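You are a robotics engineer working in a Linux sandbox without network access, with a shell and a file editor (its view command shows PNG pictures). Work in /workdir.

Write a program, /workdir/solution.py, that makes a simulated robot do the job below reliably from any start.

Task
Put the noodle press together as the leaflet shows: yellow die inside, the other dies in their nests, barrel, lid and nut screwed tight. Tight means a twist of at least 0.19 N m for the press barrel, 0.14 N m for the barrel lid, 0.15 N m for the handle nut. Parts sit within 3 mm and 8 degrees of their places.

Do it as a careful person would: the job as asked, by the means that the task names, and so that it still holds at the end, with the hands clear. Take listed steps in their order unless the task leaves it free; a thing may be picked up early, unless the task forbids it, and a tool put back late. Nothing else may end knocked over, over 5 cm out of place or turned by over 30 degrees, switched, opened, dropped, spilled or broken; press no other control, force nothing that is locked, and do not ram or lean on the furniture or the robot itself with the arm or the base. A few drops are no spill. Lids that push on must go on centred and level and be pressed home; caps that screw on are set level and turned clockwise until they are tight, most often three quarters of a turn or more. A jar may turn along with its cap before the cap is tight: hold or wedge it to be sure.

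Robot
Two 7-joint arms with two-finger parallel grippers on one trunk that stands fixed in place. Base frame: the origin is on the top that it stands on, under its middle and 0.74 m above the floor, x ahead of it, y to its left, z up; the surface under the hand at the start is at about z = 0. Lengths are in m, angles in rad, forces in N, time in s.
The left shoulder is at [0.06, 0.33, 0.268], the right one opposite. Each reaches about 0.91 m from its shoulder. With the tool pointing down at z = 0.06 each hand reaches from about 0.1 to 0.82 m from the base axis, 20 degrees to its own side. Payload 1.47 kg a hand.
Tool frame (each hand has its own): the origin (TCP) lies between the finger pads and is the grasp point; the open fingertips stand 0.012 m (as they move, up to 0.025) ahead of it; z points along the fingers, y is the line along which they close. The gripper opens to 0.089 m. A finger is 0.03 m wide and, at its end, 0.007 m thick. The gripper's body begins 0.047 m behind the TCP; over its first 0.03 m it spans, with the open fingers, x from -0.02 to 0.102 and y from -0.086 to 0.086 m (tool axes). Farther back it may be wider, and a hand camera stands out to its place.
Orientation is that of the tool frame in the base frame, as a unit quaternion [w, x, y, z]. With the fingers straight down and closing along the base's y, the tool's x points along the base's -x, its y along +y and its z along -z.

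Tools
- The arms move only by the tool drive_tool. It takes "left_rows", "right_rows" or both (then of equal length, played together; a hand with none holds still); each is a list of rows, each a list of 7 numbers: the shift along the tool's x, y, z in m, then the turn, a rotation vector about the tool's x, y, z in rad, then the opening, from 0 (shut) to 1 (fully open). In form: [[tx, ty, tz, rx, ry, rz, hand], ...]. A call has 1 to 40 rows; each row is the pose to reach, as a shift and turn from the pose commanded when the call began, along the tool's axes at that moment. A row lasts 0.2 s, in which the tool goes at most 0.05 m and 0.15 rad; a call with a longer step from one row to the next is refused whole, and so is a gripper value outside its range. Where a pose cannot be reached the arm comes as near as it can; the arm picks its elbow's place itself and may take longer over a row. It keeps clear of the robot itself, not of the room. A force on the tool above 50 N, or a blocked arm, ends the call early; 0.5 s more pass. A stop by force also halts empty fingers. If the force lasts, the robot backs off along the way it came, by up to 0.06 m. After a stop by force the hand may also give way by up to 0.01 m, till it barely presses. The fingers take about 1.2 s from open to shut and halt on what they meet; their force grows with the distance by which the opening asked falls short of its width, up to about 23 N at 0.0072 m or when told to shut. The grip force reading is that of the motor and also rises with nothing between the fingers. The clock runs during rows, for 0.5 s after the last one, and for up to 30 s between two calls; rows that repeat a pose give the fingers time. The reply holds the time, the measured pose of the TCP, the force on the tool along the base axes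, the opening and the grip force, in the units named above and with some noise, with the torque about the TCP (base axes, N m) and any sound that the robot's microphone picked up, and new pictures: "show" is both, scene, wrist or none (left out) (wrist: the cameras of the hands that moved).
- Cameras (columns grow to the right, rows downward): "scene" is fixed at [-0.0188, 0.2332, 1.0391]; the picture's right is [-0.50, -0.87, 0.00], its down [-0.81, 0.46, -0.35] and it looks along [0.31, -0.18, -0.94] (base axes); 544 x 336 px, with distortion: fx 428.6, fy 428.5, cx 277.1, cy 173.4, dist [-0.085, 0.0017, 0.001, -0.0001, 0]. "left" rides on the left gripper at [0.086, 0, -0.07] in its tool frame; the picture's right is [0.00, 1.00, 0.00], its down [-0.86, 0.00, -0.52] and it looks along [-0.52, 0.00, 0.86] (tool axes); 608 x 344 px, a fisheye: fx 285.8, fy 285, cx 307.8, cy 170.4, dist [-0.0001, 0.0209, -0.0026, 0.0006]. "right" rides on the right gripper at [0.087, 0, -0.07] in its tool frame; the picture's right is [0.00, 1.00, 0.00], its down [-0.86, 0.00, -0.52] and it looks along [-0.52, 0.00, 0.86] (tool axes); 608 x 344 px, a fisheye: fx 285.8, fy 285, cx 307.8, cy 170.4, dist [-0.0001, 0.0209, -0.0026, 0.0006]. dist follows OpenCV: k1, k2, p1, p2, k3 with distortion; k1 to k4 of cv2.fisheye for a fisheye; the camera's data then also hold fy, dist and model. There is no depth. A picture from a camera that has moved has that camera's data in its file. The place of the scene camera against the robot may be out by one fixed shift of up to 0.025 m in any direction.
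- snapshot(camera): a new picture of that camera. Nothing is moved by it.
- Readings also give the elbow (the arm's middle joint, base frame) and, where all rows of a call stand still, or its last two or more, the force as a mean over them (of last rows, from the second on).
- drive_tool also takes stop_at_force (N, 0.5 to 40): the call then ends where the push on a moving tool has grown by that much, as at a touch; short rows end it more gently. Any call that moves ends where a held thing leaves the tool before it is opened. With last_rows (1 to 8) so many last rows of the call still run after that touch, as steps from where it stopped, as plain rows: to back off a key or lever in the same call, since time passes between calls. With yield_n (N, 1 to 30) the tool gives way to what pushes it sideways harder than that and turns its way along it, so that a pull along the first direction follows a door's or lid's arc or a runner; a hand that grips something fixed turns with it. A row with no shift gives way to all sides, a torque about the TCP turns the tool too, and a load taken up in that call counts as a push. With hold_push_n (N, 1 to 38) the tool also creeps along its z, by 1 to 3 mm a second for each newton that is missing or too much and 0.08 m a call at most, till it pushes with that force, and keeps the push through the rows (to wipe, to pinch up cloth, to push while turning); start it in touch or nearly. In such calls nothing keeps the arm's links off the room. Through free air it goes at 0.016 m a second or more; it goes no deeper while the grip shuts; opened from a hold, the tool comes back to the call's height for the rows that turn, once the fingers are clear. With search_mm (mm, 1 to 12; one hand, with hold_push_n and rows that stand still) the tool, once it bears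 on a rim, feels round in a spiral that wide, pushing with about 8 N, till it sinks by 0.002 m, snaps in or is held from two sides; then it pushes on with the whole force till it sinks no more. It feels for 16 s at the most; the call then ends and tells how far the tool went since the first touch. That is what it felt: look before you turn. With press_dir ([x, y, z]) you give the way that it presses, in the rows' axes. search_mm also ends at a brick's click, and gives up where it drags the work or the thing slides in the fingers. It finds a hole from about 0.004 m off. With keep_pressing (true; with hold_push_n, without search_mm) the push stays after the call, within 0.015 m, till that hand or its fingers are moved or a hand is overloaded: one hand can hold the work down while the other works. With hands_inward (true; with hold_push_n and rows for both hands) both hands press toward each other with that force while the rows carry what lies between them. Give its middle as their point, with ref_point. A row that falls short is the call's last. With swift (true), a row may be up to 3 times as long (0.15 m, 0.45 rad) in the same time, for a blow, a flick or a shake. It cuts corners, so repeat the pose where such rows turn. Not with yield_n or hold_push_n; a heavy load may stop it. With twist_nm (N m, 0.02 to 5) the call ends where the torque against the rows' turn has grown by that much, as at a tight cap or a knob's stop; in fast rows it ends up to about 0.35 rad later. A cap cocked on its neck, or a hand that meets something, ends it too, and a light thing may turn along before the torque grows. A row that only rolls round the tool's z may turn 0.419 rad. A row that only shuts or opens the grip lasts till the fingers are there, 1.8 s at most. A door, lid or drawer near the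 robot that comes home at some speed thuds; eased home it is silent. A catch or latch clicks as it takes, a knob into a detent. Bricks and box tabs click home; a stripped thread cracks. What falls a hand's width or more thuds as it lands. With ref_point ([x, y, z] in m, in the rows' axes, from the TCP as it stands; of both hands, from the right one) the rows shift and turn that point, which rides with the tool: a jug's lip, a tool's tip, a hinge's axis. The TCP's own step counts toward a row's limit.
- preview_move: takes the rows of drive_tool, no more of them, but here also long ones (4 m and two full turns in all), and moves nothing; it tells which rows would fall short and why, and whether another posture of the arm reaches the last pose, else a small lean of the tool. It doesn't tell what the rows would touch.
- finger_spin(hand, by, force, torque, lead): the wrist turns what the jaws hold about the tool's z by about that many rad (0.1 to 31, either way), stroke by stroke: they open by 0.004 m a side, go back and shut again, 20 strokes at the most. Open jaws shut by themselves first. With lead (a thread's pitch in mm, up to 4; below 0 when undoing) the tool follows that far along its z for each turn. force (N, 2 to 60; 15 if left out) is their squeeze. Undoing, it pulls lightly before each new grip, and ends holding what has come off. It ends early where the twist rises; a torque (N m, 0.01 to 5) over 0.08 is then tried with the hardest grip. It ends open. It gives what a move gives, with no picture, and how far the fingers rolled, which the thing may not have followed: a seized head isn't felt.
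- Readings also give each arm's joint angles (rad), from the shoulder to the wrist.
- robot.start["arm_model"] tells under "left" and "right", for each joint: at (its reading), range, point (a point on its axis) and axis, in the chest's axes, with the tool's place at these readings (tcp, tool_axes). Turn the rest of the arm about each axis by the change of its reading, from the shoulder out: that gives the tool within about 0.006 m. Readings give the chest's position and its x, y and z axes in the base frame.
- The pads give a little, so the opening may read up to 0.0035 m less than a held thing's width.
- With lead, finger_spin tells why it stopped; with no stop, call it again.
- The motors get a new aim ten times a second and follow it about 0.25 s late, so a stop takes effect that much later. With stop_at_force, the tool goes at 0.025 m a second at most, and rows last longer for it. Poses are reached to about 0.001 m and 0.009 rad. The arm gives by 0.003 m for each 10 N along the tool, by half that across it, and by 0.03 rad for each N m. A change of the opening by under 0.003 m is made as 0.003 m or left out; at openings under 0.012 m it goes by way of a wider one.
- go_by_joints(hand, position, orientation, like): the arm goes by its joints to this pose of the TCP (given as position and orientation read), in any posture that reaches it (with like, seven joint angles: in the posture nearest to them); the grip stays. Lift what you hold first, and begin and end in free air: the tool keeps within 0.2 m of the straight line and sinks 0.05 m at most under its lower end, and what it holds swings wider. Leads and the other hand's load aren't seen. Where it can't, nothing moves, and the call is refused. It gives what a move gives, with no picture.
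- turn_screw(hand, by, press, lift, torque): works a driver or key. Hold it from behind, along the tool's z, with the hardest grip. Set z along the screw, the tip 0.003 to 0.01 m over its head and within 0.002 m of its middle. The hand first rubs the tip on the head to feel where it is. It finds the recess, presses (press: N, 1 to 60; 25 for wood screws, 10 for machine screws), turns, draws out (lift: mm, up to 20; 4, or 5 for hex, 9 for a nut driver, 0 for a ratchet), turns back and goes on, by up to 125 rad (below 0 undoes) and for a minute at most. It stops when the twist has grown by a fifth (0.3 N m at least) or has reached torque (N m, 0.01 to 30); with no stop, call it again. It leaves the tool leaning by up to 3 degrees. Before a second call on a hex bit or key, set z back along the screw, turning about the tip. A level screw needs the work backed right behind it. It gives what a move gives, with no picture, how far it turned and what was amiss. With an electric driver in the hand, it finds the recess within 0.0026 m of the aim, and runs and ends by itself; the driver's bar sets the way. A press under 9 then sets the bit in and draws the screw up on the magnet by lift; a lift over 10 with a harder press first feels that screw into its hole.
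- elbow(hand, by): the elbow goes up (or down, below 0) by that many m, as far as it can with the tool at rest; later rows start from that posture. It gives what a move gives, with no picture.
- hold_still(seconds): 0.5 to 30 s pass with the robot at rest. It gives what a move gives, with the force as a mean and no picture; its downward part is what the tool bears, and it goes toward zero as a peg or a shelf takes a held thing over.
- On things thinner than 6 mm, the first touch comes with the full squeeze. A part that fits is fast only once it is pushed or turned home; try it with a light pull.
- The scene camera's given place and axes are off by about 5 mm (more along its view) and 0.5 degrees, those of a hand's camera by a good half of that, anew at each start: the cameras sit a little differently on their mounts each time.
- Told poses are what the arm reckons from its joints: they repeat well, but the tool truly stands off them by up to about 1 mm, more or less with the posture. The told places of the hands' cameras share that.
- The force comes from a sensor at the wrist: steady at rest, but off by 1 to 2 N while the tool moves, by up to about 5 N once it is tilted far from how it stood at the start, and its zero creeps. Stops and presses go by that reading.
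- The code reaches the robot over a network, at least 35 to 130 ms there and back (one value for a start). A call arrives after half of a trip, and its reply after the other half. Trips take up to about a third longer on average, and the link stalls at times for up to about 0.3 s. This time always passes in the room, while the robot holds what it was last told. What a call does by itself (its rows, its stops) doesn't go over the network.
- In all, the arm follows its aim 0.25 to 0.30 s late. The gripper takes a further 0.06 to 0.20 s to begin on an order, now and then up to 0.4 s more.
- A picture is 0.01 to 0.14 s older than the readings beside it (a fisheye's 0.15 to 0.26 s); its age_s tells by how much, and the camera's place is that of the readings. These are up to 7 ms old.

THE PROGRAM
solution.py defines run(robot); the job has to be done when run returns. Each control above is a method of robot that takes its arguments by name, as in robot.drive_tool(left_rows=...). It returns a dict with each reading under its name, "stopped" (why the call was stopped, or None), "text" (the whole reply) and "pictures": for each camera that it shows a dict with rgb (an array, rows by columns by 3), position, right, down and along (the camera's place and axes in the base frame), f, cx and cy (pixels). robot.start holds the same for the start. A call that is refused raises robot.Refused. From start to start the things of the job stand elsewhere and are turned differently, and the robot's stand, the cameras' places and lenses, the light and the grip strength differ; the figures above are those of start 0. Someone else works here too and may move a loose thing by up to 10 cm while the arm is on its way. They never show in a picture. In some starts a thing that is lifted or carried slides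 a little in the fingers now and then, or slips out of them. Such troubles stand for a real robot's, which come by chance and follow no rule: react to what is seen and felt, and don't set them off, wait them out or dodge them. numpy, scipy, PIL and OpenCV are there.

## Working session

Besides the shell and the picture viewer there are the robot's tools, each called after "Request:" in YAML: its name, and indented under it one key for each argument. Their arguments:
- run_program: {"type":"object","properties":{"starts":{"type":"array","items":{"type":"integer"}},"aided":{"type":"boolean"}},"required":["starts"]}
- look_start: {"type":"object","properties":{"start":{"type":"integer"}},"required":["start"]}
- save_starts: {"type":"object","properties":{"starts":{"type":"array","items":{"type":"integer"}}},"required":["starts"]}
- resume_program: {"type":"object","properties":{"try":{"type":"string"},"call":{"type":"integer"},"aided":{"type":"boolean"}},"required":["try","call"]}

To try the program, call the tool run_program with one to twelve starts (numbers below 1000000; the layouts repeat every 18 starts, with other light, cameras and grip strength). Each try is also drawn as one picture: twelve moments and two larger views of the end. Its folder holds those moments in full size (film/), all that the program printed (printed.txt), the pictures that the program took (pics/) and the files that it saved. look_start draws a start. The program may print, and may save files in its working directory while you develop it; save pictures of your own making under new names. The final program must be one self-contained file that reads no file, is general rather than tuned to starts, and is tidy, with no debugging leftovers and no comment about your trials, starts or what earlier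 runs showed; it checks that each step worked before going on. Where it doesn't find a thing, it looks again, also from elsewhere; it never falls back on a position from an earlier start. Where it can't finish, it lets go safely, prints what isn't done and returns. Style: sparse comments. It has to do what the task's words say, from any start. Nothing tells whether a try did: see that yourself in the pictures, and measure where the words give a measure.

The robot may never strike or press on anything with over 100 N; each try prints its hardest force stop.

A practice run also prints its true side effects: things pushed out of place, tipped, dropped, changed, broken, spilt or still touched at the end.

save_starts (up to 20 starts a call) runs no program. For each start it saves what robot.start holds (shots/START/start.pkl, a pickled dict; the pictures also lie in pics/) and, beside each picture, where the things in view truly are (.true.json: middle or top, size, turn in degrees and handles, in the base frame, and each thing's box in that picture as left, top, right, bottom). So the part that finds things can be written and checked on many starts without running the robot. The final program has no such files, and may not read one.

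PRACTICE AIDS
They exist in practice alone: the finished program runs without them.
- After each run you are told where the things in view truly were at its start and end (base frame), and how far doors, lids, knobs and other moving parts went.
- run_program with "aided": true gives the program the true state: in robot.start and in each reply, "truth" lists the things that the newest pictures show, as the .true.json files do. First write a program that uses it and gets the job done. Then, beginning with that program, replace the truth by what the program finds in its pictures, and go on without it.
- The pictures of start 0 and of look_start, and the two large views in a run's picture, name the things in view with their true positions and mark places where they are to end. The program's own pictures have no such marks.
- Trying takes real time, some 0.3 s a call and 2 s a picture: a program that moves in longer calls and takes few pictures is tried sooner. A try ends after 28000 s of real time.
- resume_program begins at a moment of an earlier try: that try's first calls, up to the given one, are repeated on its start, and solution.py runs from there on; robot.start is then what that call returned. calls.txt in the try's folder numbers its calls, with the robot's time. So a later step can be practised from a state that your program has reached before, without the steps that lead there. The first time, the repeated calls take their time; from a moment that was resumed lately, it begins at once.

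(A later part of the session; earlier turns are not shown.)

```bash
cd /workdir && cat src/d_rig.py src/e_scene.py
```

```text
# ---------------------------------------------------------------- moving

class Slipped(Trouble):
    """What the hand held has left it."""


class NoWay(Trouble):
    """No free way was found; nothing has moved."""


class Refusal(Trouble):
    """The robot turned a call down."""


TRAVEL_HEIGHT, SELF_ROOM = 0.15, 0.028


class Spot:
    """A pose for one hand. `way` has the postures there and at `back` from it, between which the hand goes straight;
    `park` is the posture in which the other arm is to wait."""

    def __init__(self, hand, goal, back, way, park, cost, index):
        self.hand, self.goal, self.back, self.way, self.park, self.cost, self.index = hand, goal, back, way, park, cost, index


class Rig:
    """The robot, what is known of the things round it, and collision-free moves among them."""

    def __init__(self, robot):
        self.robot, self.state = robot, robot.start
        chest = np.array(self.state["chest position"])
        self.arms = {hand: Arm(self.state["arm_model"][hand], chest) for hand in HANDS}
        self.parks = {hand: self.joints(hand)[None] for hand in HANDS}
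        self.mounts = {hand: np.eye(4) for hand in HANDS}
        self.aim = {hand: self.tool(hand) for hand in HANDS}
        self.opening = {hand: self.width(hand) for hand in HANDS}
        self.held, self.way_out = dict.fromkeys(HANDS), dict.fromkeys(HANDS)
        self.things, self.walls = {}, []
        self.wariness, self.whim = SELF_ROOM, 0.0

    def tool(self, hand):
        T = pose(*self.state[hand + "_position"])
        T[:3, :3] = Rotation.from_quat(np.roll(self.state[hand + "_orientation"], -1)).as_matrix()
        return T

    def joints(self, hand):
        return np.array(self.state[hand + "_joint angles"])

    def width(self, hand):
        return min(self.state[hand + "_grip_width"], MAX_WIDTH)

    def solids(self, ignore=()):
        return [s for name, T in self.things.items() if name not in ignore for s in placed(SHAPES[name], T)]

    def load(self, hand):
        return load_of(self.width(hand), *self.held[hand] or ())

    def body(self, hand, q=None, load=None):
        """Spheres of an arm, for the other one to keep off; the fingers may come close."""
        q, load = self.joints(hand) if q is None else q, self.load(hand) if load is None else load
        load = load - np.outer(load[:, 2] > -0.035, (0, 0, 0, self.wariness))
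        return np.concatenate(self.arms[hand].balls(np.atleast_2d(q), load), 1).reshape(-1, 4)

    def view(self, hand):
        """The hand's picture in the last reply."""
        own, far = (self.arms[h].balls(self.joints(h)[None], hand_balls(self.width(h))) for h in (hand, other(hand)))
        balls = np.vstack([np.concatenate(own[:2] + far, 1)[0], MAST, *(arm.column for arm in self.arms.values())])
        return View(self.state["pictures"][hand], self.mounts[hand], self.tool(hand), self.width(hand), balls)

    def look(self, hand):
        self.drive(hand, np.zeros((1, 6)), show="wrist")
        return self.view(hand)

    def clearance(self, hand, q, load, solids, others):
        """The least room between this arm and the table, the solids, the other spheres and itself."""
        upper, fore, end = self.arms[hand].balls(q, load)
        balls = np.concatenate([upper, fore, end], 1)
        table = balls[..., 2] + np.where(balls[..., 3] < 0.013, 0.02, -0.004)
        gap = (np.minimum(distance(solids + self.walls, balls[..., :3]), table) - balls[..., 3]).min(1)
        moving = balls[:, upper.shape[1]:]
        own = np.min([ball_gap(end, upper), ball_gap(end[:, 5:], fore[:, :-2]), ball_gap(moving, self.arms[hand].column),
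                      ball_gap(moving, self.arms[other(hand)].column), ball_gap(balls, others), ball_gap(balls, MAST) + 0.02], 0)
        return np.minimum(gap, 2 * (own - self.wariness))

    def spots(self, hand, goals, back, load, ignore=(), costs=0.0, others=None, sweep=0.0):
        """The goals that this hand can reach along -back, and roll on from by `sweep`, with nothing in the way; the best first."""
        arm, goals = self.arms[hand], np.array(goals)
        backs = np.broadcast_to(back, (len(goals), 3))
        park = self.park_for(other(hand), goals[:, :3, 3].mean(0)) if others is None else None
        others = self.body(other(hand), park) if others is None else others
        solids = self.solids(ignore)
        costs = costs + self.whim * arm.random.random(len(goals))
        tries = 5 + min(300 // len(goals), 80)
        q, there = arm.postures(goals, tries)
        index = np.repeat(np.arange(len(goals)), tries)
        room, slack, first = np.full(len(q), np.inf), np.full(len(q), np.inf), q
        for share in np.linspace(0, 1, 4):
            keep = there & (room > 0) & (np.minimum(slack, arm.slack(q)) > 0.1)
            q, first, index, room, slack = q[keep], first[keep], index[keep], room[keep], slack[keep]
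            if not len(q):
                return []
            q, there = arm.follow(shifted(goals[index], share * backs[index]), q, 6)
            for roll in np.linspace(0, sweep, 5) if sweep and not share else [0]:
                rolled = q + np.r_[np.zeros(6), roll * arm.roll_sense]
                slack = np.minimum(slack, arm.slack(rolled))
                room = np.minimum(room, self.clearance(hand, rolled, load, solids, others))
        cost = (costs[index] + 3 * np.exp(-room / 0.004) + np.exp(-room / 0.02) + 2 * np.exp(-slack / 0.2)
                + 0.15 * q[:, 2] ** 2 + 0.25 * q[:, 4] ** 2 + 0.5 * np.maximum(1.2 - q[:, 3], 0))
        return [Spot(hand, goals[index[k]], backs[index[k]], np.array([first[k], q[k]]), park, cost[k], index[k])
                for k in np.argsort(cost) if there[k] and room[k] > 0 and slack[k] > 0.1]

    def route(self, hand, goal):
        """Postures from here to the goal posture, with free straight joint moves between them."""
        arm, load, others = self.arms[hand], self.load(hand), self.body(other(hand))
        solids = self.solids()
        ends = np.array([self.joints(hand), goal])
        tools = arm.forward(ends)[0]
        end_room = self.clearance(hand, ends, load, solids, others)

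        def lowest(T):
            return (carry(T, load[:, :3])[..., 2] - load[:, 3]).min(1)

        def free(q):
            T = arm.forward(q)[0]
            away = T[:, None, :3, 3] - tools[:, :3, 3]
            needed = np.minimum((end_room + 0.3 * norm(away)).min(1), room) - 0.002
            height = np.minimum((lowest(tools) + norm(away[..., :2])).min(1), TRAVEL_HEIGHT) - 0.01
            return (self.clearance(hand, q, load, solids, others) > needed) & (lowest(T) > height)

        def joined(a, b):
            return free(np.linspace(a, b, int(np.abs((a - b) * (1, 1, 1, 1, 0.6, 0.6, 0.3)).max() / 0.03) + 2)).all()

        nodes = ends
        for count, room in ((0, 0.035), (40, 0.035), (60, 0.018), (150, 0.012)):
            nodes = np.vstack([nodes, arm.waypoints(ends, count)])
            path = shortest_path(nodes[free(nodes) | (np.arange(len(nodes)) < 2)], joined)
            if path:
                return path
        raise NoWay(f"no free way for the {hand} arm")

    def call(self, method, **arguments):
        try:
            self.state = getattr(self.robot, method)(**arguments)
        except self.robot.Refused as refusal:
            raise Refusal(str(refusal)) from refusal
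        for hand in HANDS:
            if self.held[hand] and self.width(hand) < self.opening[hand] + 0.002:
                name, self.held[hand] = self.held[hand][0], None
                self.aim[hand] = self.tool(hand)
                raise Slipped(f"the {name} slipped out")
        return self.state["stopped"]

    def travel(self, hand, goal):
        """Go to a posture through free air, in legs short enough to stay on the planned way."""
        self.withdraw(hand)
        path = self.route(hand, goal)
        for a, b in zip(path, path[1:]):
            legs = int(np.ceil(np.abs((a - b) * (1, 1, 1, 1, 0.7, 0.7, 0.2)).max() / 0.7 - 0.01))
            for q in np.linspace(a, b, legs + 1)[1:]:
                stopped = self.leg(hand, q)
                if stopped or np.abs(self.joints(hand) - q).max() > 0.4:
                    raise Trouble(f"the {hand} arm left its way ({stopped})")

    def leg(self, hand, q):
        way = self.arms[hand].forward(np.linspace(self.joints(hand), q, 41)[1:])[0]
        quaternion = np.roll(Rotation.from_matrix(way[-1, :3, :3]).as_quat(), 1)
        try:
            stopped = self.call("go_by_joints", hand=hand, position=way[-1, :3, 3].tolist(),
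                                orientation=quaternion.tolist(), like=q.tolist())
        except Refusal:
            # Joint moves keep wider of the robot than rows do.
            for part in (way[:20], way[20:]):
                stopped = self.drive(hand, [to_vector(T) for T in inverse(self.aim[hand]) @ part])
                if stopped:
                    break
            return stopped
        self.aim[hand] = self.tool(hand) if stopped else way[-1]
        return stopped

    def drive(self, hand, steps, **options):
        """Play (shift, turn) steps, given from the commanded pose."""
        rows = [[*map(float, step), self.opening[hand] / MAX_WIDTH] for step in steps]
        stopped = self.call("drive_tool", **{hand + "_rows": rows}, **options)
        astray = stopped or "hold_push_n" in options
        self.aim[hand] = self.tool(hand) if astray else self.aim[hand] @ from_vector(steps[-1])
        return stopped

    def line(self, hand, goal, step=0.03, touch=None):
        """Go straight to the goal; with `touch` (N), tell whether a touch ended the move."""
        move = to_vector(inverse(self.aim[hand]) @ goal)
        count = min(int(max(norm(move[:3]) / step, norm(move[3:]) / 0.12)) + 1, 40)
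        options = {"stop_at_force": touch} if touch else {}
        stopped = self.drive(hand, np.linspace(0, 1, count + 1)[1:, None] * move, **options)
        miss = to_vector(inverse(self.tool(hand)) @ goal)
        if not (stopped and touch) and (stopped or norm(miss[:3]) > 0.004 or norm(miss[3:]) > 0.04):
            raise Trouble(f"the {hand} hand fell short ({stopped})")
        return bool(stopped)

    def jaws(self, hand, width):
        self.opening[hand] = float(np.clip(width, 0, MAX_WIDTH))
        self.drive(hand, np.zeros((1, 6)))
        return self.width(hand)

    def go(self, spot):
        hand, idle = spot.hand, other(spot.hand)
        self.withdraw(hand)
        parked = np.abs(self.parks[idle] - self.joints(idle))[:, :6].max(1).min() < 0.15
        if spot.park is not None and not (parked and ball_gap(self.body(hand, spot.way), self.body(idle)) > 0.09):
            try:
                self.park(idle, spot.park)
            except NoWay:
                self.park(hand)
                self.park(idle, spot.park)
        self.travel(hand, spot.way[1])
        self.way_out[hand] = spot.goal[:3, 3] + spot.back

    def withdraw(self, hand):
        """Back straight out to where the last approach began."""
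        point, self.way_out[hand] = self.way_out[hand], None
        if point is not None and norm(point - self.aim[hand][:3, 3]) > 0.003:
            self.line(hand, shifted(self.aim[hand], point - self.aim[hand][:3, 3]))

    def choose_parks(self):
        """Each arm waits folded, out to its own side and off the wall."""
        for hand, arm in self.arms.items():
            bearings = np.radians([77, 95, 115, 135, 155, 172]) * np.sign(arm.base[1])
            q = np.vstack([arm.folded(bearings, radius, 0.38, 0) for radius in (0.3, 0.45)])
            room = self.clearance(hand, q, hand_balls(MAX_WIDTH), self.solids(), MAST)
            self.parks[hand] = q[room >= min(room.max(), 0.04)]

    def park_for(self, hand, point):
        """The first waiting posture that keeps well off the air over a point."""
        air = np.array([(*point[:2], z, 0) for z in np.arange(0.1, 0.6, 0.05)])
        gaps = ball_gap(np.concatenate(self.arms[hand].balls(self.parks[hand], self.load(hand)), 1), air)
        return self.parks[hand][np.argmax(np.minimum(gaps, 0.2))]

    def park(self, hand, posture=None):
        posture = self.parks[hand][0] if posture is None else posture
        if np.abs(self.joints(hand) - posture)[:6].max() > 0.15:
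            self.travel(hand, posture)


def other(hand):
    return HANDS[hand == "left"]


def shortest_path(stops, joined):
    """From the first of the postures to the second, over pairs that are `joined`; that is tried only when needed."""
    length = norm((stops[:, None] - stops) * (1, 1, 0.7, 0.7, 0.5, 0.5, 0.2)) + 0.1
    if len(stops) > 20:
        length = length ** 2
    tried = set()
    for _ in range(200):
        before = dijkstra(length, indices=0, return_predecessors=True)[1]
        if before[1] < 0:
            break
        path = [1]
        while path[0]:
            path.insert(0, before[path[0]])
        for a, b in set(zip(path, path[1:])) - tried:
            if not joined(stops[a], stops[b]):
                length[a, b] = length[b, a] = np.inf
                break
            tried.add((a, b))
        else:
            for k in range(len(path) - 2, 0, -1):
                if joined(stops[path[k - 1]], stops[path[k + 1]]):
                    del path[k]
            return list(stops[path])
    return None


def load_of(width, name=None, grip=None):
    """Spheres of a hand and of the thing that it holds at the pose `grip`."""
    return np.vstack([hand_balls(width)] + ([balls_of(placed(SHAPES[name], grip))] if name else []))


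# ---------------------------------------------------------------- knowing where things are

WHOLE_TABLE = (0.33, 0), (0.6, 0.9)


class Scene(Rig):
    """A rig that looks for the things and keeps track of them."""

    def find(self, names, views, region=WHOLE_TABLE):
        """Note where the named things are in these views; gives those not seen."""
        beneath = ["rest"] * ("gasket" in names)
        found = Plan(views, *region).find(names, self.solids(names + beneath) + self.walls)
        self.things.update(found)
        if "gasket" in found and found["gasket"][2, 3] > 0.01:
            x, y = found["gasket"][:2, 3]
            rest = best_fit(SHAPES["rest"], [pose(x, y, 0, yaw) for yaw in turns(32)[:16]], best_views(views, np.array([x, y, 0.01])),
                            ON_TABLE, self.solids(["rest"]))[0]
            self.things.update(rest=rest, gasket=aligned(found["gasket"], rest, 0))
        return [name for name in names if name not in found]

    def views_from(self, stations, hands=HANDS):
        """A picture from each station that an arm can reach; a station is a list of tool poses, any of which will do."""
        best = {}
        for hand in hands:
            for spot in self.spots(hand, np.concatenate(stations), np.zeros(3), self.load(hand)):
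                station = spot.index // len(stations[0])
                best[station] = min(spot, best.get(station, spot), key=lambda s: s.cost)
        views = []
        for hand in hands:
            for station in sorted(k for k in best if best[k].hand == hand):
                try:
                    self.go(best[station])
                    views.append(self.look(hand))
                except Trouble as trouble:
                    print("a viewpoint was left out:", trouble)
        return views

    def views_round(self, point, heights, hands=HANDS):
        """Pictures of one place, from as many sides as there are heights."""
        return self.views_from([[downward((*point[:2], z), side + turn) for turn in (0, -0.4, 0.4)]
                                for side, z in zip(turns(len(heights)), heights)], hands)

    def views_of_table(self, rows):
        """Pictures from rows (distance before the leaflet, places along the table, heading, lean)."""
        return self.views_from([[self.things["leaflet"] @ downward((along, -before - shift, 0.33), heading, lean) for shift in (0, -0.05, 0.05)]
                                for before, places, heading, lean in rows for along in places])

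    def note_wall(self, views):
        """The leaflet stands with its back to the wall."""
        self.walls = []
        if self.find(["leaflet"], views):
            return False
        self.walls = placed(BEHIND_LEAFLET, self.things["leaflet"])
        self.choose_parks()
        return True

    def find_wall(self):
        """Until the wall is known, the hands only rise, draw in and turn on the spot."""
        views = [self.view(hand) for hand in HANDS]
        for turn in (0, 0.7, -1.4):
            for hand in HANDS:
                self.jaws(hand, 0)
                tool = self.aim[hand]
                inward = self.arms[hand].base - tool[:2, 3]
                shift = np.r_[inward * max(1 - 0.36 / norm(inward), 0), max(0.36 - tool[2, 3], 0)]
                self.line(hand, shifted(tool, shift) @ pose(yaw=turn))
                views.append(self.look(hand))
            if self.note_wall(views):
                return views
        raise Trouble("the leaflet is not to be seen")

    def calibrate(self):
        """Correct each camera's mount from pictures of the stand; gives those pictures."""
        views = []
        for hand in HANDS[::-1]:
            own = self.views_round(self.things["stand"][:3, 3], (0.18, 0.25, 0.18, 0.25), [hand])
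            if len(own) > 1:
                fit(SHAPES["stand"], self.things["stand"], own, (0.01, 0.01, 0.0005, 0.002, 0.002, 0.05),
                    reaches=(8, 5, 3, 2, 1.5), mount=self.mounts[hand])
            views += own
        if views:
            self.things["stand"] = fit(SHAPES["stand"], self.things["stand"], views, ON_TABLE)[0]
        return views

    def sweeps(self):
        """Pictures of the whole table, then of its borders."""
        places = np.array([-0.42, -0.14, 0.14, 0.42])
        yield self.views_of_table([(0.3, places, 0, 0.35), (0.3, places[::-1], PI, 0.35), (0.3, (-0.2, 0.2), -PI / 2, 0.2)])
        yield self.views_of_table([(0.15, 1.4 * places, PI / 2, 0.3), (0.5, 1.4 * places[::-1], -PI / 2, 0.4), (0.7, places, 0, 0.4)])

    def survey(self, names):
        views = self.find_wall()
        for more in self.sweeps():
            views += more
            if "stand" not in self.things and not self.find(["stand"], views):
                views += self.calibrate()
                self.things["leaflet"] = fit(SHAPES["leaflet"], self.things["leaflet"], views, ON_TABLE)[0]
            if "stand" in self.things and not self.find([name for name in names if name not in self.things], views):
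                break
        if "stand" not in self.things:
            raise Trouble("the stand is not to be seen")
        self.spread = Delaunay([T[:2, 3] for T in self.things.values()] + [arm.base for arm in self.arms.values()])

    def search(self, name):
        """Look for a thing round where it was, and then everywhere."""
        last = self.things.pop(name, None)
        if last is not None and not self.find([name], self.views_round(last[:3, 3], (0.27, 0.27, 0.27)), (last[:2, 3], (0.25, 0.25))):
            return
        views = []
        for more in self.sweeps():
            views += more
            if not self.find([name], views):
                return
        raise Trouble(f"the {name} is not to be seen")

    def free_places(self, name, near, radius):
        """Points on the table with room for a thing, the nearest first."""
        points = np.dstack(np.meshgrid(np.arange(0.16, 0.6, 0.03), np.arange(-0.6, 0.6, 0.03), 0.005)).reshape(-1, 3)
        room = distance(self.solids([name]) + self.walls, points) - radius
        reach = np.min([norm(points[:, :2] - arm.base) for arm in self.arms.values()], 0)
        cost = norm(points - near) + 0.4 * np.exp(-room / 0.04) + 2 * np.maximum(0.33 - reach, 0)
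        usable = (room > 0.02) & (reach > 0.22) & (self.spread.find_simplex(points[:, :2]) >= 0)
        places = []
        for point in points[usable][np.argsort(cost[usable])]:
            if all(norm(point[:2] - place) > 0.08 for place in places):
                places.append(point[:2])
        return places
```

```bash
cd /workdir && cat src/z_dev.py dev/main.py tmp/env.py; cat runs/025_start13/log.txt | cut -c1-220; cat runs/025_start13/printed.txt
```

```text
import pickle, time, traceback
LOG=open('log.txt','w')
def log(*a): LOG.write(' '.join(map(str,a))+'\n'); LOG.flush()
np.set_printoptions(precision=4,suppress=True,linewidth=200)
NAMES={'press stand':'stand','thin noodle die':'yellow die','flat noodle die':'green die','thick noodle die':'orange die','wide noodle die':'blue die','die holder':'holder','barrel gasket':'gasket','press plunger':'plunger','buffer ring':'buffer ring','press handle':'handle','press barrel':'barrel','barrel lid':'lid','handle nut':'nut','leaflet':'leaflet','wooden rest':'rest'}
def true_pose(t):
    n=NAMES[t['name']]; a=np.radians(t['yaw']); x,y,z=t['centre']
    if n=='barrel' and t['foot_top_z'][1]-t['foot_top_z'][0]<0.07: return pose(x,y,z,a,PI/2)@pose(z=-0.04)
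    return pose(x,y,t['foot_top_z'][0],a)
class Spy:
    def __init__(s,robot):
        s.r=robot; s.Refused=robot.Refused; s.start=robot.start; s.n=0; s.truth={}; s.tag=''; s.f=open('views.pkl','wb'); s.note(s.start)
        pickle.dump({k:v for k,v in s.start.items() if k!='pictures'},s.f)
    def note(s,r):
        for t in r.get('truth') or []:
            if t['name'] in NAMES: s.truth[NAMES[t['name']]]=t
    def __getattr__(s,m):
        def f(**kw):
            s.n+=1; h=kw.get('hand') or ('left' if 'left_rows' in kw else 'right')
            try: r=getattr(s.r,m)(**kw)
            except s.Refused as e: log(f'#{s.n} {m} REFUSED {e}'); raise
            s.note(r)
            if h+'_position' in r:
                o={k:v for k,v in kw.items() if k not in('hand','position','orientation','like','left_rows','right_rows')}
                dq=f" dq={np.abs(np.array(kw['like'])-r[h+'_joint angles']).max():.3f}" if 'like' in kw else ''
                snd=[l for l in r['text'].split('\n') if l.startswith(('sound','fingers rolled','heard'))or 'thud' in l or 'crack' in l or 'felt' in l or 'first touch' in l]
                log(f"#{s.n} {m[:5]} {h[0]} t={r['t']} p={r[h+'_position']} F={r[h+'_ft_force']} w={r[h+'_grip_width']} g={r[h+'_grasp_force']} q7={r[h+'_joint angles'][6]} Tz={r[h+'_torque'][2]}{dq} {o or ''} {(r['stopped'] or '').replace('the force on the tool changed by as much as was asked; the commanded pose','FORCE')[:150]} {snd or ''}")
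            if r.get('pictures'):
                pickle.dump(dict(n=s.n,tag=s.tag,state={k:v for k,v in r.items() if k not in('text','truth')},truth=dict(s.truth),seen=[NAMES.get(t['name']) for t in r.get('truth') or []]),s.f); s.f.flush()
            return r
        return f

LAST={}
_fit=fit
def fit(*a,**k):
    r=_fit(*a,**k); LAST['fit']=r; return r
def vec(A,B):
    v=np.r_[1000*(B[:3,3]-A[:3,3]),np.degrees(Rotation.from_matrix(B[:3,:3]@A[:3,:3].T).as_rotvec())]; return v.round(1).tolist()
_print=print
def print(*a): _print(*a); log('PRINT',*a)
class Dev(Job):
    def tr(s,n):
        t=s.robot.truth.get(n); return f"true={t['centre']} z={t['foot_top_z']} yaw={t['yaw']} tilt={t.get('tilt')}" if t else ''
    def err(s,n,T):
        t=s.robot.truth.get(n)
        if not t: return ''
        p=[p for p in PARTS if p.name==n]; m=p[0].middle(T) if p else T[:3,3]
        return f"err={(1000*(m-t['centre']))[:2].round(1).tolist()} z={1000*T[2,3]:.1f}/{1000*t['foot_top_z'][0]:.0f} tilt={np.degrees(tilt_of(T)):.1f}/{t.get('tilt')} yaw={np.degrees(yaw_of(T)):.0f}/{t['yaw']:.0f}"
    def note(s,tag):
        s.robot.tag=tag
        pickle.dump(dict(n=s.robot.n,meta=tag,things=dict(s.things),held=dict(s.held),mounts={h:m.copy() for h,m in s.mounts.items()},press=list(s.press)),s.robot.g); s.robot.g.flush()
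    def survey(s,names):
        s.robot.tag='survey'; super().survey(names); s.note('surveyed')
        for n,T in s.things.items(): log('FOUND',n,s.err(n,T))
    def place(s,p): log('=====',p.name,f'call {s.robot.n} cpu {time.process_time():.0f}'); s.note('place '+p.name); return super().place(p)
    def tighten(s,p): log('===== tighten',p.name,f'call {s.robot.n}'); s.note('tighten '+p.name); return super().tighten(p)
    def pick(s,p,spot,grip): log('PICK',p.name,spot.hand,f'{spot.cost:.1f} lean {np.degrees(np.arccos(np.clip(-spot.goal[2,2],-1,1))):.0f}'); return super().pick(p,spot,grip)
    def put_down(s,p,spot): log('PUT',p.name,f'{spot.cost:.1f}',spot.goal[:3,3]); return super().put_down(p,spot)
    def sight(s,h,p):
        s.note('sight '+p.name)
        try: return super().sight(h,p)
        finally: log('SIGHT',p.name,s.err(p.name,s.things[p.name]) if p.name in s.things else '',f"s={LAST['fit'][1]:.2f}")
    def insert(s,h,p):
        s.robot.tag='insert '+p.name; return super().insert(h,p)
    def sight_grip(s,h,p,v):
        s.note('grip '+p.name); g=s.held[h][1]; r=super().sight_grip(h,p,v); log('GRIP',p.name,s.err(p.name,LAST['fit'][0]),f"s={LAST['fit'][1]:.2f}",'change',vec(g,inverse(s.tool(h))@LAST['fit'][0])); return r
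    def sight_press(s,v,p,b):
        T=s.target(p,0); r=super().sight_press(v,p,b); log('PRESS',s.err('stand',s.things['stand']),f"s={LAST['fit'][1]:.2f}",'change',vec(T,s.target(p,0))[:2],'axis',s.target(p,0)[:2,3]); return r
    def check(s,h,p,z):
        s.robot.tag='check '+p.name; s.note('check '+p.name)
        try: return super().check(h,p,z)
        finally: log('CHECK',p.name,s.err(p.name,LAST['fit'][0]),f"s={LAST['fit'][1]:.2f}",'off',vec(s.target(p,z),LAST['fit'][0]),s.tr(p.name))
def run(robot):
    spy=Spy(robot); spy.g=open('meta.pkl','wb')
    try: Dev(spy).work()
    except Trouble as t: print('not done:',t); log(traceback.format_exc())
    except Exception: print('CRASH',traceback.format_exc()[-600:]); log(traceback.format_exc())
import pickle,time,json,glob,sys
sys.path.insert(0,'/workdir')
import os
for f in sorted(glob.glob('/workdir/src/[a-y]_*.py')): exec(compile(open(f).read(),f,'exec'))
np.set_printoptions(precision=3,suppress=True,linewidth=150)
NAMES={'press stand':'stand','thin noodle die':'yellow die','flat noodle die':'green die','thick noodle die':'orange die','wide noodle die':'blue die','die holder':'holder','barrel gasket':'gasket','press plunger':'plunger','buffer ring':'buffer ring','press handle':'handle','press barrel':'barrel','barrel lid':'lid','handle nut':'nut','leaflet':'leaflet','wooden rest':'rest'}
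def true_pose(t):
    n=NAMES[t['name']]; a=np.radians(t['yaw']); x,y,z=t['centre']
    if n=='barrel' and t['foot_top_z'][1]-t['foot_top_z'][0]<0.07: return pose(x,y,z,a,PI/2)@pose(z=-0.04)
    return pose(x,y,t['foot_top_z'][0],a)
class Fake:
    Refused=RuntimeError
    def __init__(s,k): s.start=pickle.load(open(f'/workdir/shots/{k}/start.pkl','rb'))
class Kin:
    """kinematic stand-in for the robot"""
    Refused=RuntimeError
    def __init__(s,k):
        s.start=pickle.load(open(f'/workdir/shots/{k}/start.pkl','rb')); s.s=dict(s.start); s.s['pictures']={}; s.n=0
        s.arms={h:Arm(s.start['arm_model'][h],np.array([0,0,0.268])) for h in HANDS}
    def put(s,h,q):
        T=s.arms[h].forward(np.array([q]))[0][0]; s.s=dict(s.s); s.n+=1
        s.s[h+'_joint angles']=list(q); s.s[h+'_position']=T[:3,3].tolist(); s.s[h+'_orientation']=np.roll(Rotation.from_matrix(T[:3,:3]).as_quat(),1).tolist(); return s.s
    def go_by_joints(s,hand,position,orientation,like): return s.put(hand,like)
    def drive_tool(s,left_rows=None,right_rows=None,**kw):
        h='left' if left_rows else 'right'; a=s.arms[h]; q=np.array([s.s[h+'_joint angles']]); T=a.forward(q)[0][0]
        for r in left_rows or right_rows: q,_=a.follow((T@from_vector(np.array(r[:6])))[None],q)
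        s.s[h+'_grip_width']=r[6]*MAX_WIDTH; return s.put(h,q[0])
def records(run):
    f=open(glob.glob(f'/workdir/runs/{run}/views.pkl')[0],'rb'); start=pickle.load(f); out=[]
    try:
        while 1: out.append(pickle.load(f))
    except EOFError: pass
    return start,out
def sheet(ims,cols,out='/workdir/tmp/a.png'):
    H=max(i.shape[0] for i in ims);W=max(i.shape[1] for i in ims)
    ims=[cv2.copyMakeBorder(np.ascontiguousarray(i),0,H-i.shape[0],0,W-i.shape[1],0) for i in ims]
    while len(ims)%cols: ims.append(np.zeros_like(ims[0]))
    cv2.imwrite(out,np.vstack([np.hstack(ims[j:j+cols]) for j in range(0,len(ims),cols)])[...,::-1])
class Rec:
    def __init__(s,st): s.start=st
def load(run,tags=None):
    st,R=records(run); r=Scene(Rec(st)); V=[]
    for x in R:
        if tags and x['tag'] not in tags: continue
        r.state=x['state']
        for h,p in x['state']['pictures'].items():
            if h not in HANDS: continue
            v=r.view(h)
            v.hand,v.tag,v.rgb,v.tool,v.truth,v.n,v.width=h,x['tag'],p['rgb'],r.tool(h),{n:true_pose(t) for n,t in x['truth'].items()},x['n'],r.width(h); V.append(v)
    return r,V
def draw(v,solids,k=2,crop=True,blockers=(),gamma=0.8,pad=25,mask=False):
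    im=(255*np.clip(v.rgb/np.percentile(v.rgb,99),0,1)**gamma).astype(np.uint8)
    if mask: im[v.open==0]//=2; im[v.open==0,2]+=100
    im=cv2.resize(im,None,fx=k,fy=k,interpolation=cv2.INTER_CUBIC if k>1 else cv2.INTER_AREA); U=[]
    for s in solids:
        P,uv,n=trace(v,s,blockers); U.append(uv)
        for p in (uv+0.5)*k-0.5: cv2.circle(im,tuple(np.round(p*16).astype(int).tolist()),8 if k<3 else 14,(0,255,0),-1,cv2.LINE_AA,4)
    U=np.vstack(U) if U else []
    if crop and len(U):
        a=np.maximum((U.min(0)-pad)*k,0).astype(int); b=((U.max(0)+pad)*k).astype(int); im=im[a[1]:b[1],a[0]:b[0]]
    return im[::-1,::-1]

RUNS=['019_start3','020_start21','020_start18','020_start2','020_start10']+[f'022_start{k}' for k in(37,40,41,42,43,52,53)]
#1 drive l t=2.3 p=[0.4252, 0.1826, 0.3113] F=[-0.1, 0.2, -0.1] w=0.0 g=23.2 q7=-2.688 Tz=0.01   
#2 drive l t=3.3 p=[0.3934, 0.1952, 0.3599] F=[-0.1, 0.1, 0.0] w=0.0 g=22.9 q7=-2.665 Tz=0.0   
#3 drive l t=4.2 p=[0.3936, 0.1949, 0.3596] F=[-0.3, 0.1, -0.2] w=0.0 g=22.6 q7=-2.665 Tz=0.01 {'show': 'wrist'}  
#4 drive r t=6.3 p=[0.4425, -0.1357, 0.2761] F=[-0.2, -0.1, -0.1] w=0.0 g=22.3 q7=-2.59 Tz=0.0   
#5 drive r t=7.8 p=[0.3811, -0.167, 0.3597] F=[0.0, 0.1, -0.5] w=0.0 g=22.8 q7=-2.505 Tz=0.0   
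#6 drive r t=8.6 p=[0.3814, -0.167, 0.3596] F=[0.0, 0.1, -0.1] w=0.0 g=23.0 q7=-2.506 Tz=0.0 {'show': 'wrist'}  
#7 go_by r t=16.1 p=[0.4039, -0.327, 0.3671] F=[0.1, 0.2, -0.2] w=0.0 g=22.4 q7=-1.881 Tz=0.01 dq=0.003   
#8 go_by r t=17.9 p=[0.3561, -0.4714, 0.3738] F=[0.1, 0.3, -0.1] w=0.0 g=22.9 q7=-1.248 Tz=0.0 dq=0.012   
#9 go_by r t=19.4 p=[0.2553, -0.5753, 0.3784] F=[0.1, 0.0, 0.1] w=0.0 g=22.9 q7=-0.625 Tz=0.0 dq=0.008   
#10 go_by r t=21.0 p=[0.1274, -0.6227, 0.3802] F=[0.0, 0.1, -0.2] w=0.0 g=22.9 q7=0.026 Tz=0.0 dq=0.045   
#11 go_by l t=24.2 p=[0.4303, 0.3265, 0.342] F=[-0.3, -0.1, -0.1] w=0.0 g=22.8 q7=-0.588 Tz=0.01 dq=0.020   
#12 go_by l t=27.4 p=[0.417, 0.4626, 0.33] F=[0.4, 0.3, -0.3] w=0.0 g=22.7 q7=1.485 Tz=0.03 dq=0.046   
#13 drive l t=28.3 p=[0.4172, 0.4625, 0.3302] F=[0.2, 0.3, -0.1] w=0.0 g=22.4 q7=1.484 Tz=0.02 {'show': 'wrist'}  
#14 go_by l t=30.5 p=[0.4992, 0.192, 0.3266] F=[-0.2, -0.3, 0.5] w=0.0 g=22.8 q7=0.295 Tz=0.01 dq=0.023   
#15 go_by l t=32.7 p=[0.4088, -0.0976, 0.3304] F=[0.1, 0.1, -0.2] w=0.0 g=22.5 q7=-0.885 Tz=-0.01 dq=0.177   
#16 drive l t=33.6 p=[0.4088, -0.0976, 0.3304] F=[0.2, -0.1, 0.5] w=0.0 g=22.1 q7=-0.885 Tz=-0.01 {'show': 'wrist'}  
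#17 go_by l t=36.0 p=[0.4132, 0.1816, 0.3301] F=[-0.2, 0.3, 0.3] w=0.0 g=22.8 q7=-1.48 Tz=0.02 dq=0.022   
#18 drive l t=37.6 p=[0.4132, 0.183, 0.3299] F=[0.0, -0.3, -0.1] w=0.0 g=22.7 q7=-1.484 Tz=0.01 {'show': 'wrist'}  
#19 go_by l t=39.3 p=[0.4171, 0.4635, 0.3299] F=[0.2, -0.2, 0.4] w=0.0 g=22.4 q7=-2.143 Tz=0.0 dq=0.021   
#20 drive l t=40.1 p=[0.418, 0.463, 0.33] F=[-0.2, -0.2, 0.2] w=0.0 g=22.4 q7=-2.142 Tz=0.02 {'show': 'wrist'}  
#21 go_by l t=43.7 p=[0.4139, 0.2427, 0.3302] F=[0.1, 0.0, 0.1] w=0.0 g=22.8 q7=0.26 Tz=0.01 dq=0.012   
#22 drive l t=44.6 p=[0.414, 0.243, 0.3302] F=[0.2, -0.1, 0.2] w=0.0 g=22.4 q7=0.258 Tz=0.01 {'show': 'wrist'}  
#23 go_by l t=46.9 p=[0.463, 0.0616, 0.3572] F=[0.1, -0.1, 0.1] w=0.0 g=23.1 q7=0.628 Tz=0.01 dq=0.045   
#24 go_by l t=48.2 p=[0.408, -0.1572, 0.3295] F=[0.1, -0.4, -0.1] w=0.0 g=22.5 q7=1.016 Tz=0.02 dq=0.025   
#25 drive l t=49.9 p=[0.4081, -0.1571, 0.3296] F=[-0.1, -0.4, 0.1] w=0.0 g=22.7 q7=1.016 Tz=0.04 {'show': 'wrist'}  
#26 go_by l t=51.5 p=[0.5526, 0.1426, 0.3637] F=[0.0, 0.2, -0.9] w=0.0 g=22.8 q7=0.761 Tz=0.01 dq=0.012   
#27 go_by l t=53.0 p=[0.501, 0.4254, 0.3843] F=[0.4, 0.0, -0.4] w=0.0 g=22.8 q7=0.51 Tz=0.02 dq=0.023   
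#28 go_by l t=54.5 p=[0.3246, 0.594, 0.39] F=[0.1, 0.1, -0.2] w=0.0 g=22.5 q7=0.258 Tz=0.01 dq=0.025   
#29 go_by l t=56.9 p=[0.1277, 0.6225, 0.38] F=[0.1, 0.0, -0.1] w=0.0 g=23.1 q7=0.023 Tz=0.01 dq=0.044   
#30 go_by r t=58.7 p=[0.3412, -0.5713, 0.3765] F=[0.3, 0.0, 0.0] w=0.0 g=22.1 q7=-0.124 Tz=0.0 dq=0.006   
#31 go_by r t=60.2 p=[0.4983, -0.3689, 0.3672] F=[-0.1, 0.5, -0.3] w=0.0 g=22.3 q7=-0.272 Tz=0.0 dq=0.004   
#32 go_by r t=61.8 p=[0.502, -0.0787, 0.3522] F=[0.2, 0.3, 0.1] w=0.0 g=22.8 q7=-0.428 Tz=0.0 dq=0.044   
#33 go_by r t=64.1 p=[0.3139, 0.1842, 0.3304] F=[0.5, 0.5, 0.1] w=0.0 g=22.7 q7=-0.576 Tz=0.03 dq=0.029   
#34 drive r t=65.8 p=[0.3138, 0.1843, 0.3304] F=[0.2, 0.5, -0.1] w=0.0 g=22.3 q7=-0.574 Tz=0.01 {'show': 'wrist'}  
#35 go_by r t=68.3 p=[0.409, -0.096, 0.3299] F=[0.2, 0.7, 0.2] w=0.0 g=22.6 q7=-1.244 Tz=0.01 dq=0.007   
#36 drive r t=70.0 p=[0.4092, -0.0976, 0.33] F=[0.3, 0.7, -0.2] w=0.0 g=22.9 q7=-1.248 Tz=0.02 {'show': 'wrist'}  
#37 go_by r t=72.1 p=[0.4352, -0.244, 0.3277] F=[0.1, 0.9, -0.1] w=0.0 g=22.8 q7=-1.599 Tz=0.01 dq=0.020   
#38 go_by r t=73.3 p=[0.4043, -0.3771, 0.3296] F=[0.6, 0.4, 0.0] w=0.0 g=22.8 q7=-1.95 Tz=0.04 dq=0.033   
#39 drive r t=75.0 p=[0.4042, -0.3769, 0.3303] F=[0.4, 0.8, -0.2] w=0.0 g=22.3 q7=-1.948 Tz=0.02 {'show': 'wrist'}  
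#40 go_by r t=78.0 p=[0.3956, -0.3769, 0.3176] F=[-0.2, 0.3, -0.2] w=0.0 g=22.9 q7=-0.141 Tz=0.01 dq=0.006   
#41 go_by r t=80.8 p=[0.4046, -0.3772, 0.3301] F=[-0.3, -0.2, 0.4] w=0.0 g=22.7 q7=1.66 Tz=0.02 dq=0.016   
#42 drive r t=81.7 p=[0.4047, -0.3771, 0.3301] F=[-0.4, 0.1, 0.3] w=0.0 g=22.8 q7=1.66 Tz=0.03 {'show': 'wrist'}  
#43 go_by r t=89.3 p=[0.4645, -0.1785, 0.2648] F=[-0.1, 0.0, 0.0] w=0.0 g=22.2 q7=-0.148 Tz=0.02 dq=0.055   
#44 go_by r t=92.2 p=[0.412, 0.0308, 0.1798] F=[-0.3, 0.1, 0.3] w=0.0 g=22.6 q7=-1.932 Tz=0.02 dq=0.081   
#45 drive r t=93.1 p=[0.4119, 0.0308, 0.1797] F=[-0.2, 0.0, 0.3] w=0.0 g=23.1 q7=-1.929 Tz=0.01 {'show': 'wrist'}  
#46 go_by r t=96.2 p=[0.4142, 0.0319, 0.2142] F=[-0.1, 0.1, 0.2] w=0.0 g=22.8 q7=0.01 Tz=0.0 dq=0.047   
#47 go_by r t=99.2 p=[0.4122, 0.0312, 0.2501] F=[0.1, 0.1, 0.1] w=0.0 g=22.6 q7=1.963 Tz=0.01 dq=0.069   
#48 drive r t=100.1 p=[0.4122, 0.0312, 0.2502] F=[0.0, 0.0, 0.2] w=0.0 g=22.8 q7=1.962 Tz=0.01 {'show': 'wrist'}  
#49 go_by r t=102.8 p=[0.4125, 0.0309, 0.18] F=[-0.2, 0.6, 0.3] w=0.0 g=22.4 q7=0.403 Tz=0.0 dq=0.041   
#50 drive r t=103.6 p=[0.4125, 0.0308, 0.1801] F=[-0.2, 0.5, 0.2] w=0.0 g=22.9 q7=0.405 Tz=0.0 {'show': 'wrist'}  
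#51 go_by r t=105.4 p=[0.4119, 0.0312, 0.2504] F=[0.3, 0.0, 0.0] w=0.0 g=23.0 q7=-0.36 Tz=0.0 dq=0.099   
#52 drive r t=106.3 p=[0.4118, 0.0313, 0.2501] F=[0.0, 0.2, -0.3] w=0.0 g=23.1 q7=-0.358 Tz=-0.01 {'show': 'wrist'}  
#53 go_by r t=109.2 p=[0.5019, -0.2919, 0.3089] F=[-0.1, 0.2, 0.3] w=0.0 g=22.7 q7=-0.234 Tz=0.0 dq=0.029   
#54 go_by r t=111.6 p=[0.3624, -0.5496, 0.352] F=[-0.1, 0.2, 0.2] w=0.0 g=23.1 q7=-0.115 Tz=0.01 dq=0.013   
#55 go_by r t=113.3 p=[0.1279, -0.6217, 0.3803] F=[0.0, 0.2, -0.1] w=0.0 g=23.0 q7=0.024 Tz=0.01 dq=0.045   
#56 go_by l t=115.8 p=[0.3511, 0.5544, 0.3248] F=[0.3, 0.5, 0.1] w=0.0 g=22.9 q7=-0.658 Tz=0.0 dq=0.017   
#57 go_by l t=117.6 p=[0.482, 0.3187, 0.2573] F=[0.3, 0.6, 0.2] w=0.0 g=22.7 q7=-1.354 Tz=0.0 dq=0.010   
#58 go_by l t=119.2 p=[0.41, 0.0304, 0.1796] F=[-0.5, 0.0, -0.1] w=0.0 g=22.5 q7=-2.025 Tz=0.0 dq=0.317   
#59 drive l t=120.9 p=[0.4127, 0.0311, 0.1796] F=[-0.5, -0.1, 0.3] w=0.0 g=22.8 q7=-2.032 Tz=-0.01 {'show': 'wrist'}  
#60 go_by l t=122.6 p=[0.4127, 0.0312, 0.2506] F=[-0.4, 0.1, 0.0] w=0.0 g=23.0 q7=-1.272 Tz=0.01 dq=0.318   
#61 drive l t=123.5 p=[0.4126, 0.0312, 0.2502] F=[-0.3, -0.2, -0.1] w=0.0 g=22.3 q7=-1.274 Tz=0.0 {'show': 'wrist'}  
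#62 go_by l t=127.1 p=[0.4118, 0.0316, 0.1798] F=[-0.2, 0.1, 0.0] w=0.0 g=22.6 q7=1.112 Tz=0.01 dq=0.325   
#63 drive l t=127.9 p=[0.412, 0.0315, 0.1801] F=[-0.4, 0.2, -0.1] w=0.0 g=23.1 q7=1.11 Tz=0.01 {'show': 'wrist'}  
#64 go_by l t=129.7 p=[0.4126, 0.031, 0.2503] F=[0.5, 0.2, 0.1] w=0.0 g=22.9 q7=1.864 Tz=0.0 dq=0.330   
#65 drive l t=130.6 p=[0.4127, 0.031, 0.2503] F=[0.1, 0.4, 0.0] w=0.0 g=22.7 q7=1.864 Tz=0.0 {'show': 'wrist'}  
FOUND leaflet err=[1.6, -2.3] z=0.0/0 tilt=0.0/0 yaw=-91/-91
FOUND stand err=[0.5, -0.4] z=0.0/0 tilt=0.0/0 yaw=-71/-71
FOUND green die err=[-0.3, 0.8] z=0.0/0 tilt=0.0/0 yaw=0/147
FOUND orange die err=[-0.0, 0.5] z=0.0/0 tilt=0.0/0 yaw=-0/43
FOUND blue die err=[1.4, 0.7] z=-0.0/0 tilt=0.0/0 yaw=-0/107
FOUND holder err=[-0.4, 1.5] z=-0.0/0 tilt=0.0/0 yaw=131/130
FOUND yellow die err=[-0.4, 1.4] z=0.0/0 tilt=0.0/0 yaw=-0/163
FOUND gasket err=[-0.2, 1.8] z=14.0/14 tilt=0.0/0 yaw=67/-113
FOUND barrel err=[0.3, -0.3] z=27.4/0 tilt=90.0/90 yaw=14/14
FOUND plunger err=[0.9, -1.9] z=0.0/0 tilt=0.0/0 yaw=1/123
FOUND lid err=[-0.3, 1.4] z=-0.0/0 tilt=0.0/0 yaw=-0/-41
FOUND buffer ring err=[-0.1, 0.8] z=-0.0/0 tilt=0.0/0 yaw=-0/55
FOUND handle err=[-0.0, -0.2] z=-0.0/0 tilt=0.0/0 yaw=-97/-97
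FOUND nut err=[-1.4, 0.7] z=0.0/0 tilt=0.0/0 yaw=0/-81
FOUND rest err=[0.4, 1.2] z=0.0/0 tilt=0.0/0 yaw=67/-113
===== green die call 65 cpu 29
PICK green die right 0.3 lean 0
#66 drive r t=148.4 p=[0.1276, -0.6226, 0.3803] F=[-0.1, 0.3, -0.1] w=0.0708 g=0.0 q7=0.021 Tz=0.01   
#67 go_by l t=150.0 p=[0.5245, 0.3219, 0.2764] F=[0.2, 0.2, 0.2] w=0.0 g=22.6 q7=1.496 Tz=0.01 dq=0.281   
#68 go_by l t=151.9 p=[0.4257, 0.6141, 0.3023] F=[-0.2, 0.0, 0.1] w=0.0 g=22.3 q7=1.124 Tz=0.01 dq=0.089   
#69 go_by l t=154.3 p=[0.1666, 0.7775, 0.3282] F=[-0.2, 0.4, 0.0] w=0.0 g=22.6 q7=0.75 Tz=0.0 dq=0.143   
#70 go_by l t=156.0 p=[-0.139, 0.7393, 0.3545] F=[0.0, 0.5, -0.2] w=0.0 g=22.6 q7=0.382 Tz=0.01 dq=0.105   
#71 go_by l t=157.5 p=[-0.3466, 0.5187, 0.3808] F=[-0.4, -0.2, 0.0] w=0.0 g=22.8 q7=-0.002 Tz=0.0 dq=0.063   
#72 go_by r t=159.9 p=[0.36, -0.5916, 0.3722] F=[0.0, 0.0, -0.2] w=0.0708 g=0.0 q7=0.403 Tz=0.0 dq=0.014   
#73 go_by r t=161.4 p=[0.5536, -0.3738, 0.3339] F=[-0.1, -0.3, -0.2] w=0.0708 g=0.0 q7=0.791 Tz=0.02 dq=0.088   
#74 go_by r t=163.0 p=[0.5599, -0.0328, 0.2668] F=[-0.3, 0.9, -0.2] w=0.0708 g=0.0 q7=1.166 Tz=0.0 dq=0.011   
#75 go_by r t=165.3 p=[0.3223, 0.2662, 0.1756] F=[-0.2, 0.2, -0.2] w=0.0708 g=0.1 q7=1.553 Tz=0.01 dq=0.010   
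#76 drive r t=166.2 p=[0.3222, 0.2662, 0.1757] F=[-0.4, 0.1, 0.1] w=0.0708 g=0.0 q7=1.553 Tz=0.0 {'show': 'wrist'}  
SIGHT green die err=[1.0, -0.1] z=-0.0/0 tilt=0.0/0 yaw=0/147 s=0.66
#77 drive r t=171.6 p=[0.3231, 0.266, 0.0582] F=[-0.5, 0.3, 0.0] w=0.0708 g=0.1 q7=1.555 Tz=0.01 {'stop_at_force': 10}  
#78 drive r t=172.5 p=[0.3231, 0.266, 0.0586] F=[-0.5, 0.4, 0.1] w=0.0708 g=0.1 q7=1.555 Tz=0.01 {'show': 'wrist'}  
SIGHT green die err=[86.0, 30.9] z=-0.0/0 tilt=0.0/0 yaw=0/142 s=0.33
PRINT not done: the green die is gone
Traceback (most recent call last):
  File "solution.py", line 1480, in run
    try: Dev(spy).work()
         ~~~~~~~~~~~~~^^
  File "solution.py", line 1392, in work
    self.place(part)
    ~~~~~~~~~~^^^^^^
  File "solution.py", line 1460, in place
    def place(s,p): log('=====',p.name,f'call {s.robot.n} cpu {time.process_time():.0f}'); s.note('place '+p.name); return super().place(p)
                                                                                                                           ~~~~~~~~~~~~~^^^
  File "solution.py", line 1317, in place
    hand = self.fetch(part)
  File "solution.py", line 1245, in fetch
    self.pick(part, spot, grip)
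    ~~~~~~~~~^^^^^^^^^^^^^^^^^^
  File "solution.py", line 1462, in pick
    def pick(s,p,spot,grip): log('PICK',p.name,spot.hand,f'{spot.cost:.1f} lean {np.degrees(np.arccos(np.clip(-spot.goal[2,2],-1,1))):.0f}'); return super().pick(p,spot,grip)
                                                                                                                                                     ~~~~~~~~~~~~^^^^^^^^^^^^^
  File "solution.py", line 1159, in pick
    goal = self.sight(hand, part) @ inverse(grip)
           ~~~~~~~~~~^^^^^^^^^^^^
  File "solution.py", line 1466, in sight
    try: return super().sight(h,p)
                ~~~~~~~~~~~~~^^^^^
  File "solution.py", line 1142, in sight
    raise Trouble(f"the {part.name} is gone")
<run_path>.Trouble: the green die is gone

not done: the green die is gone
```

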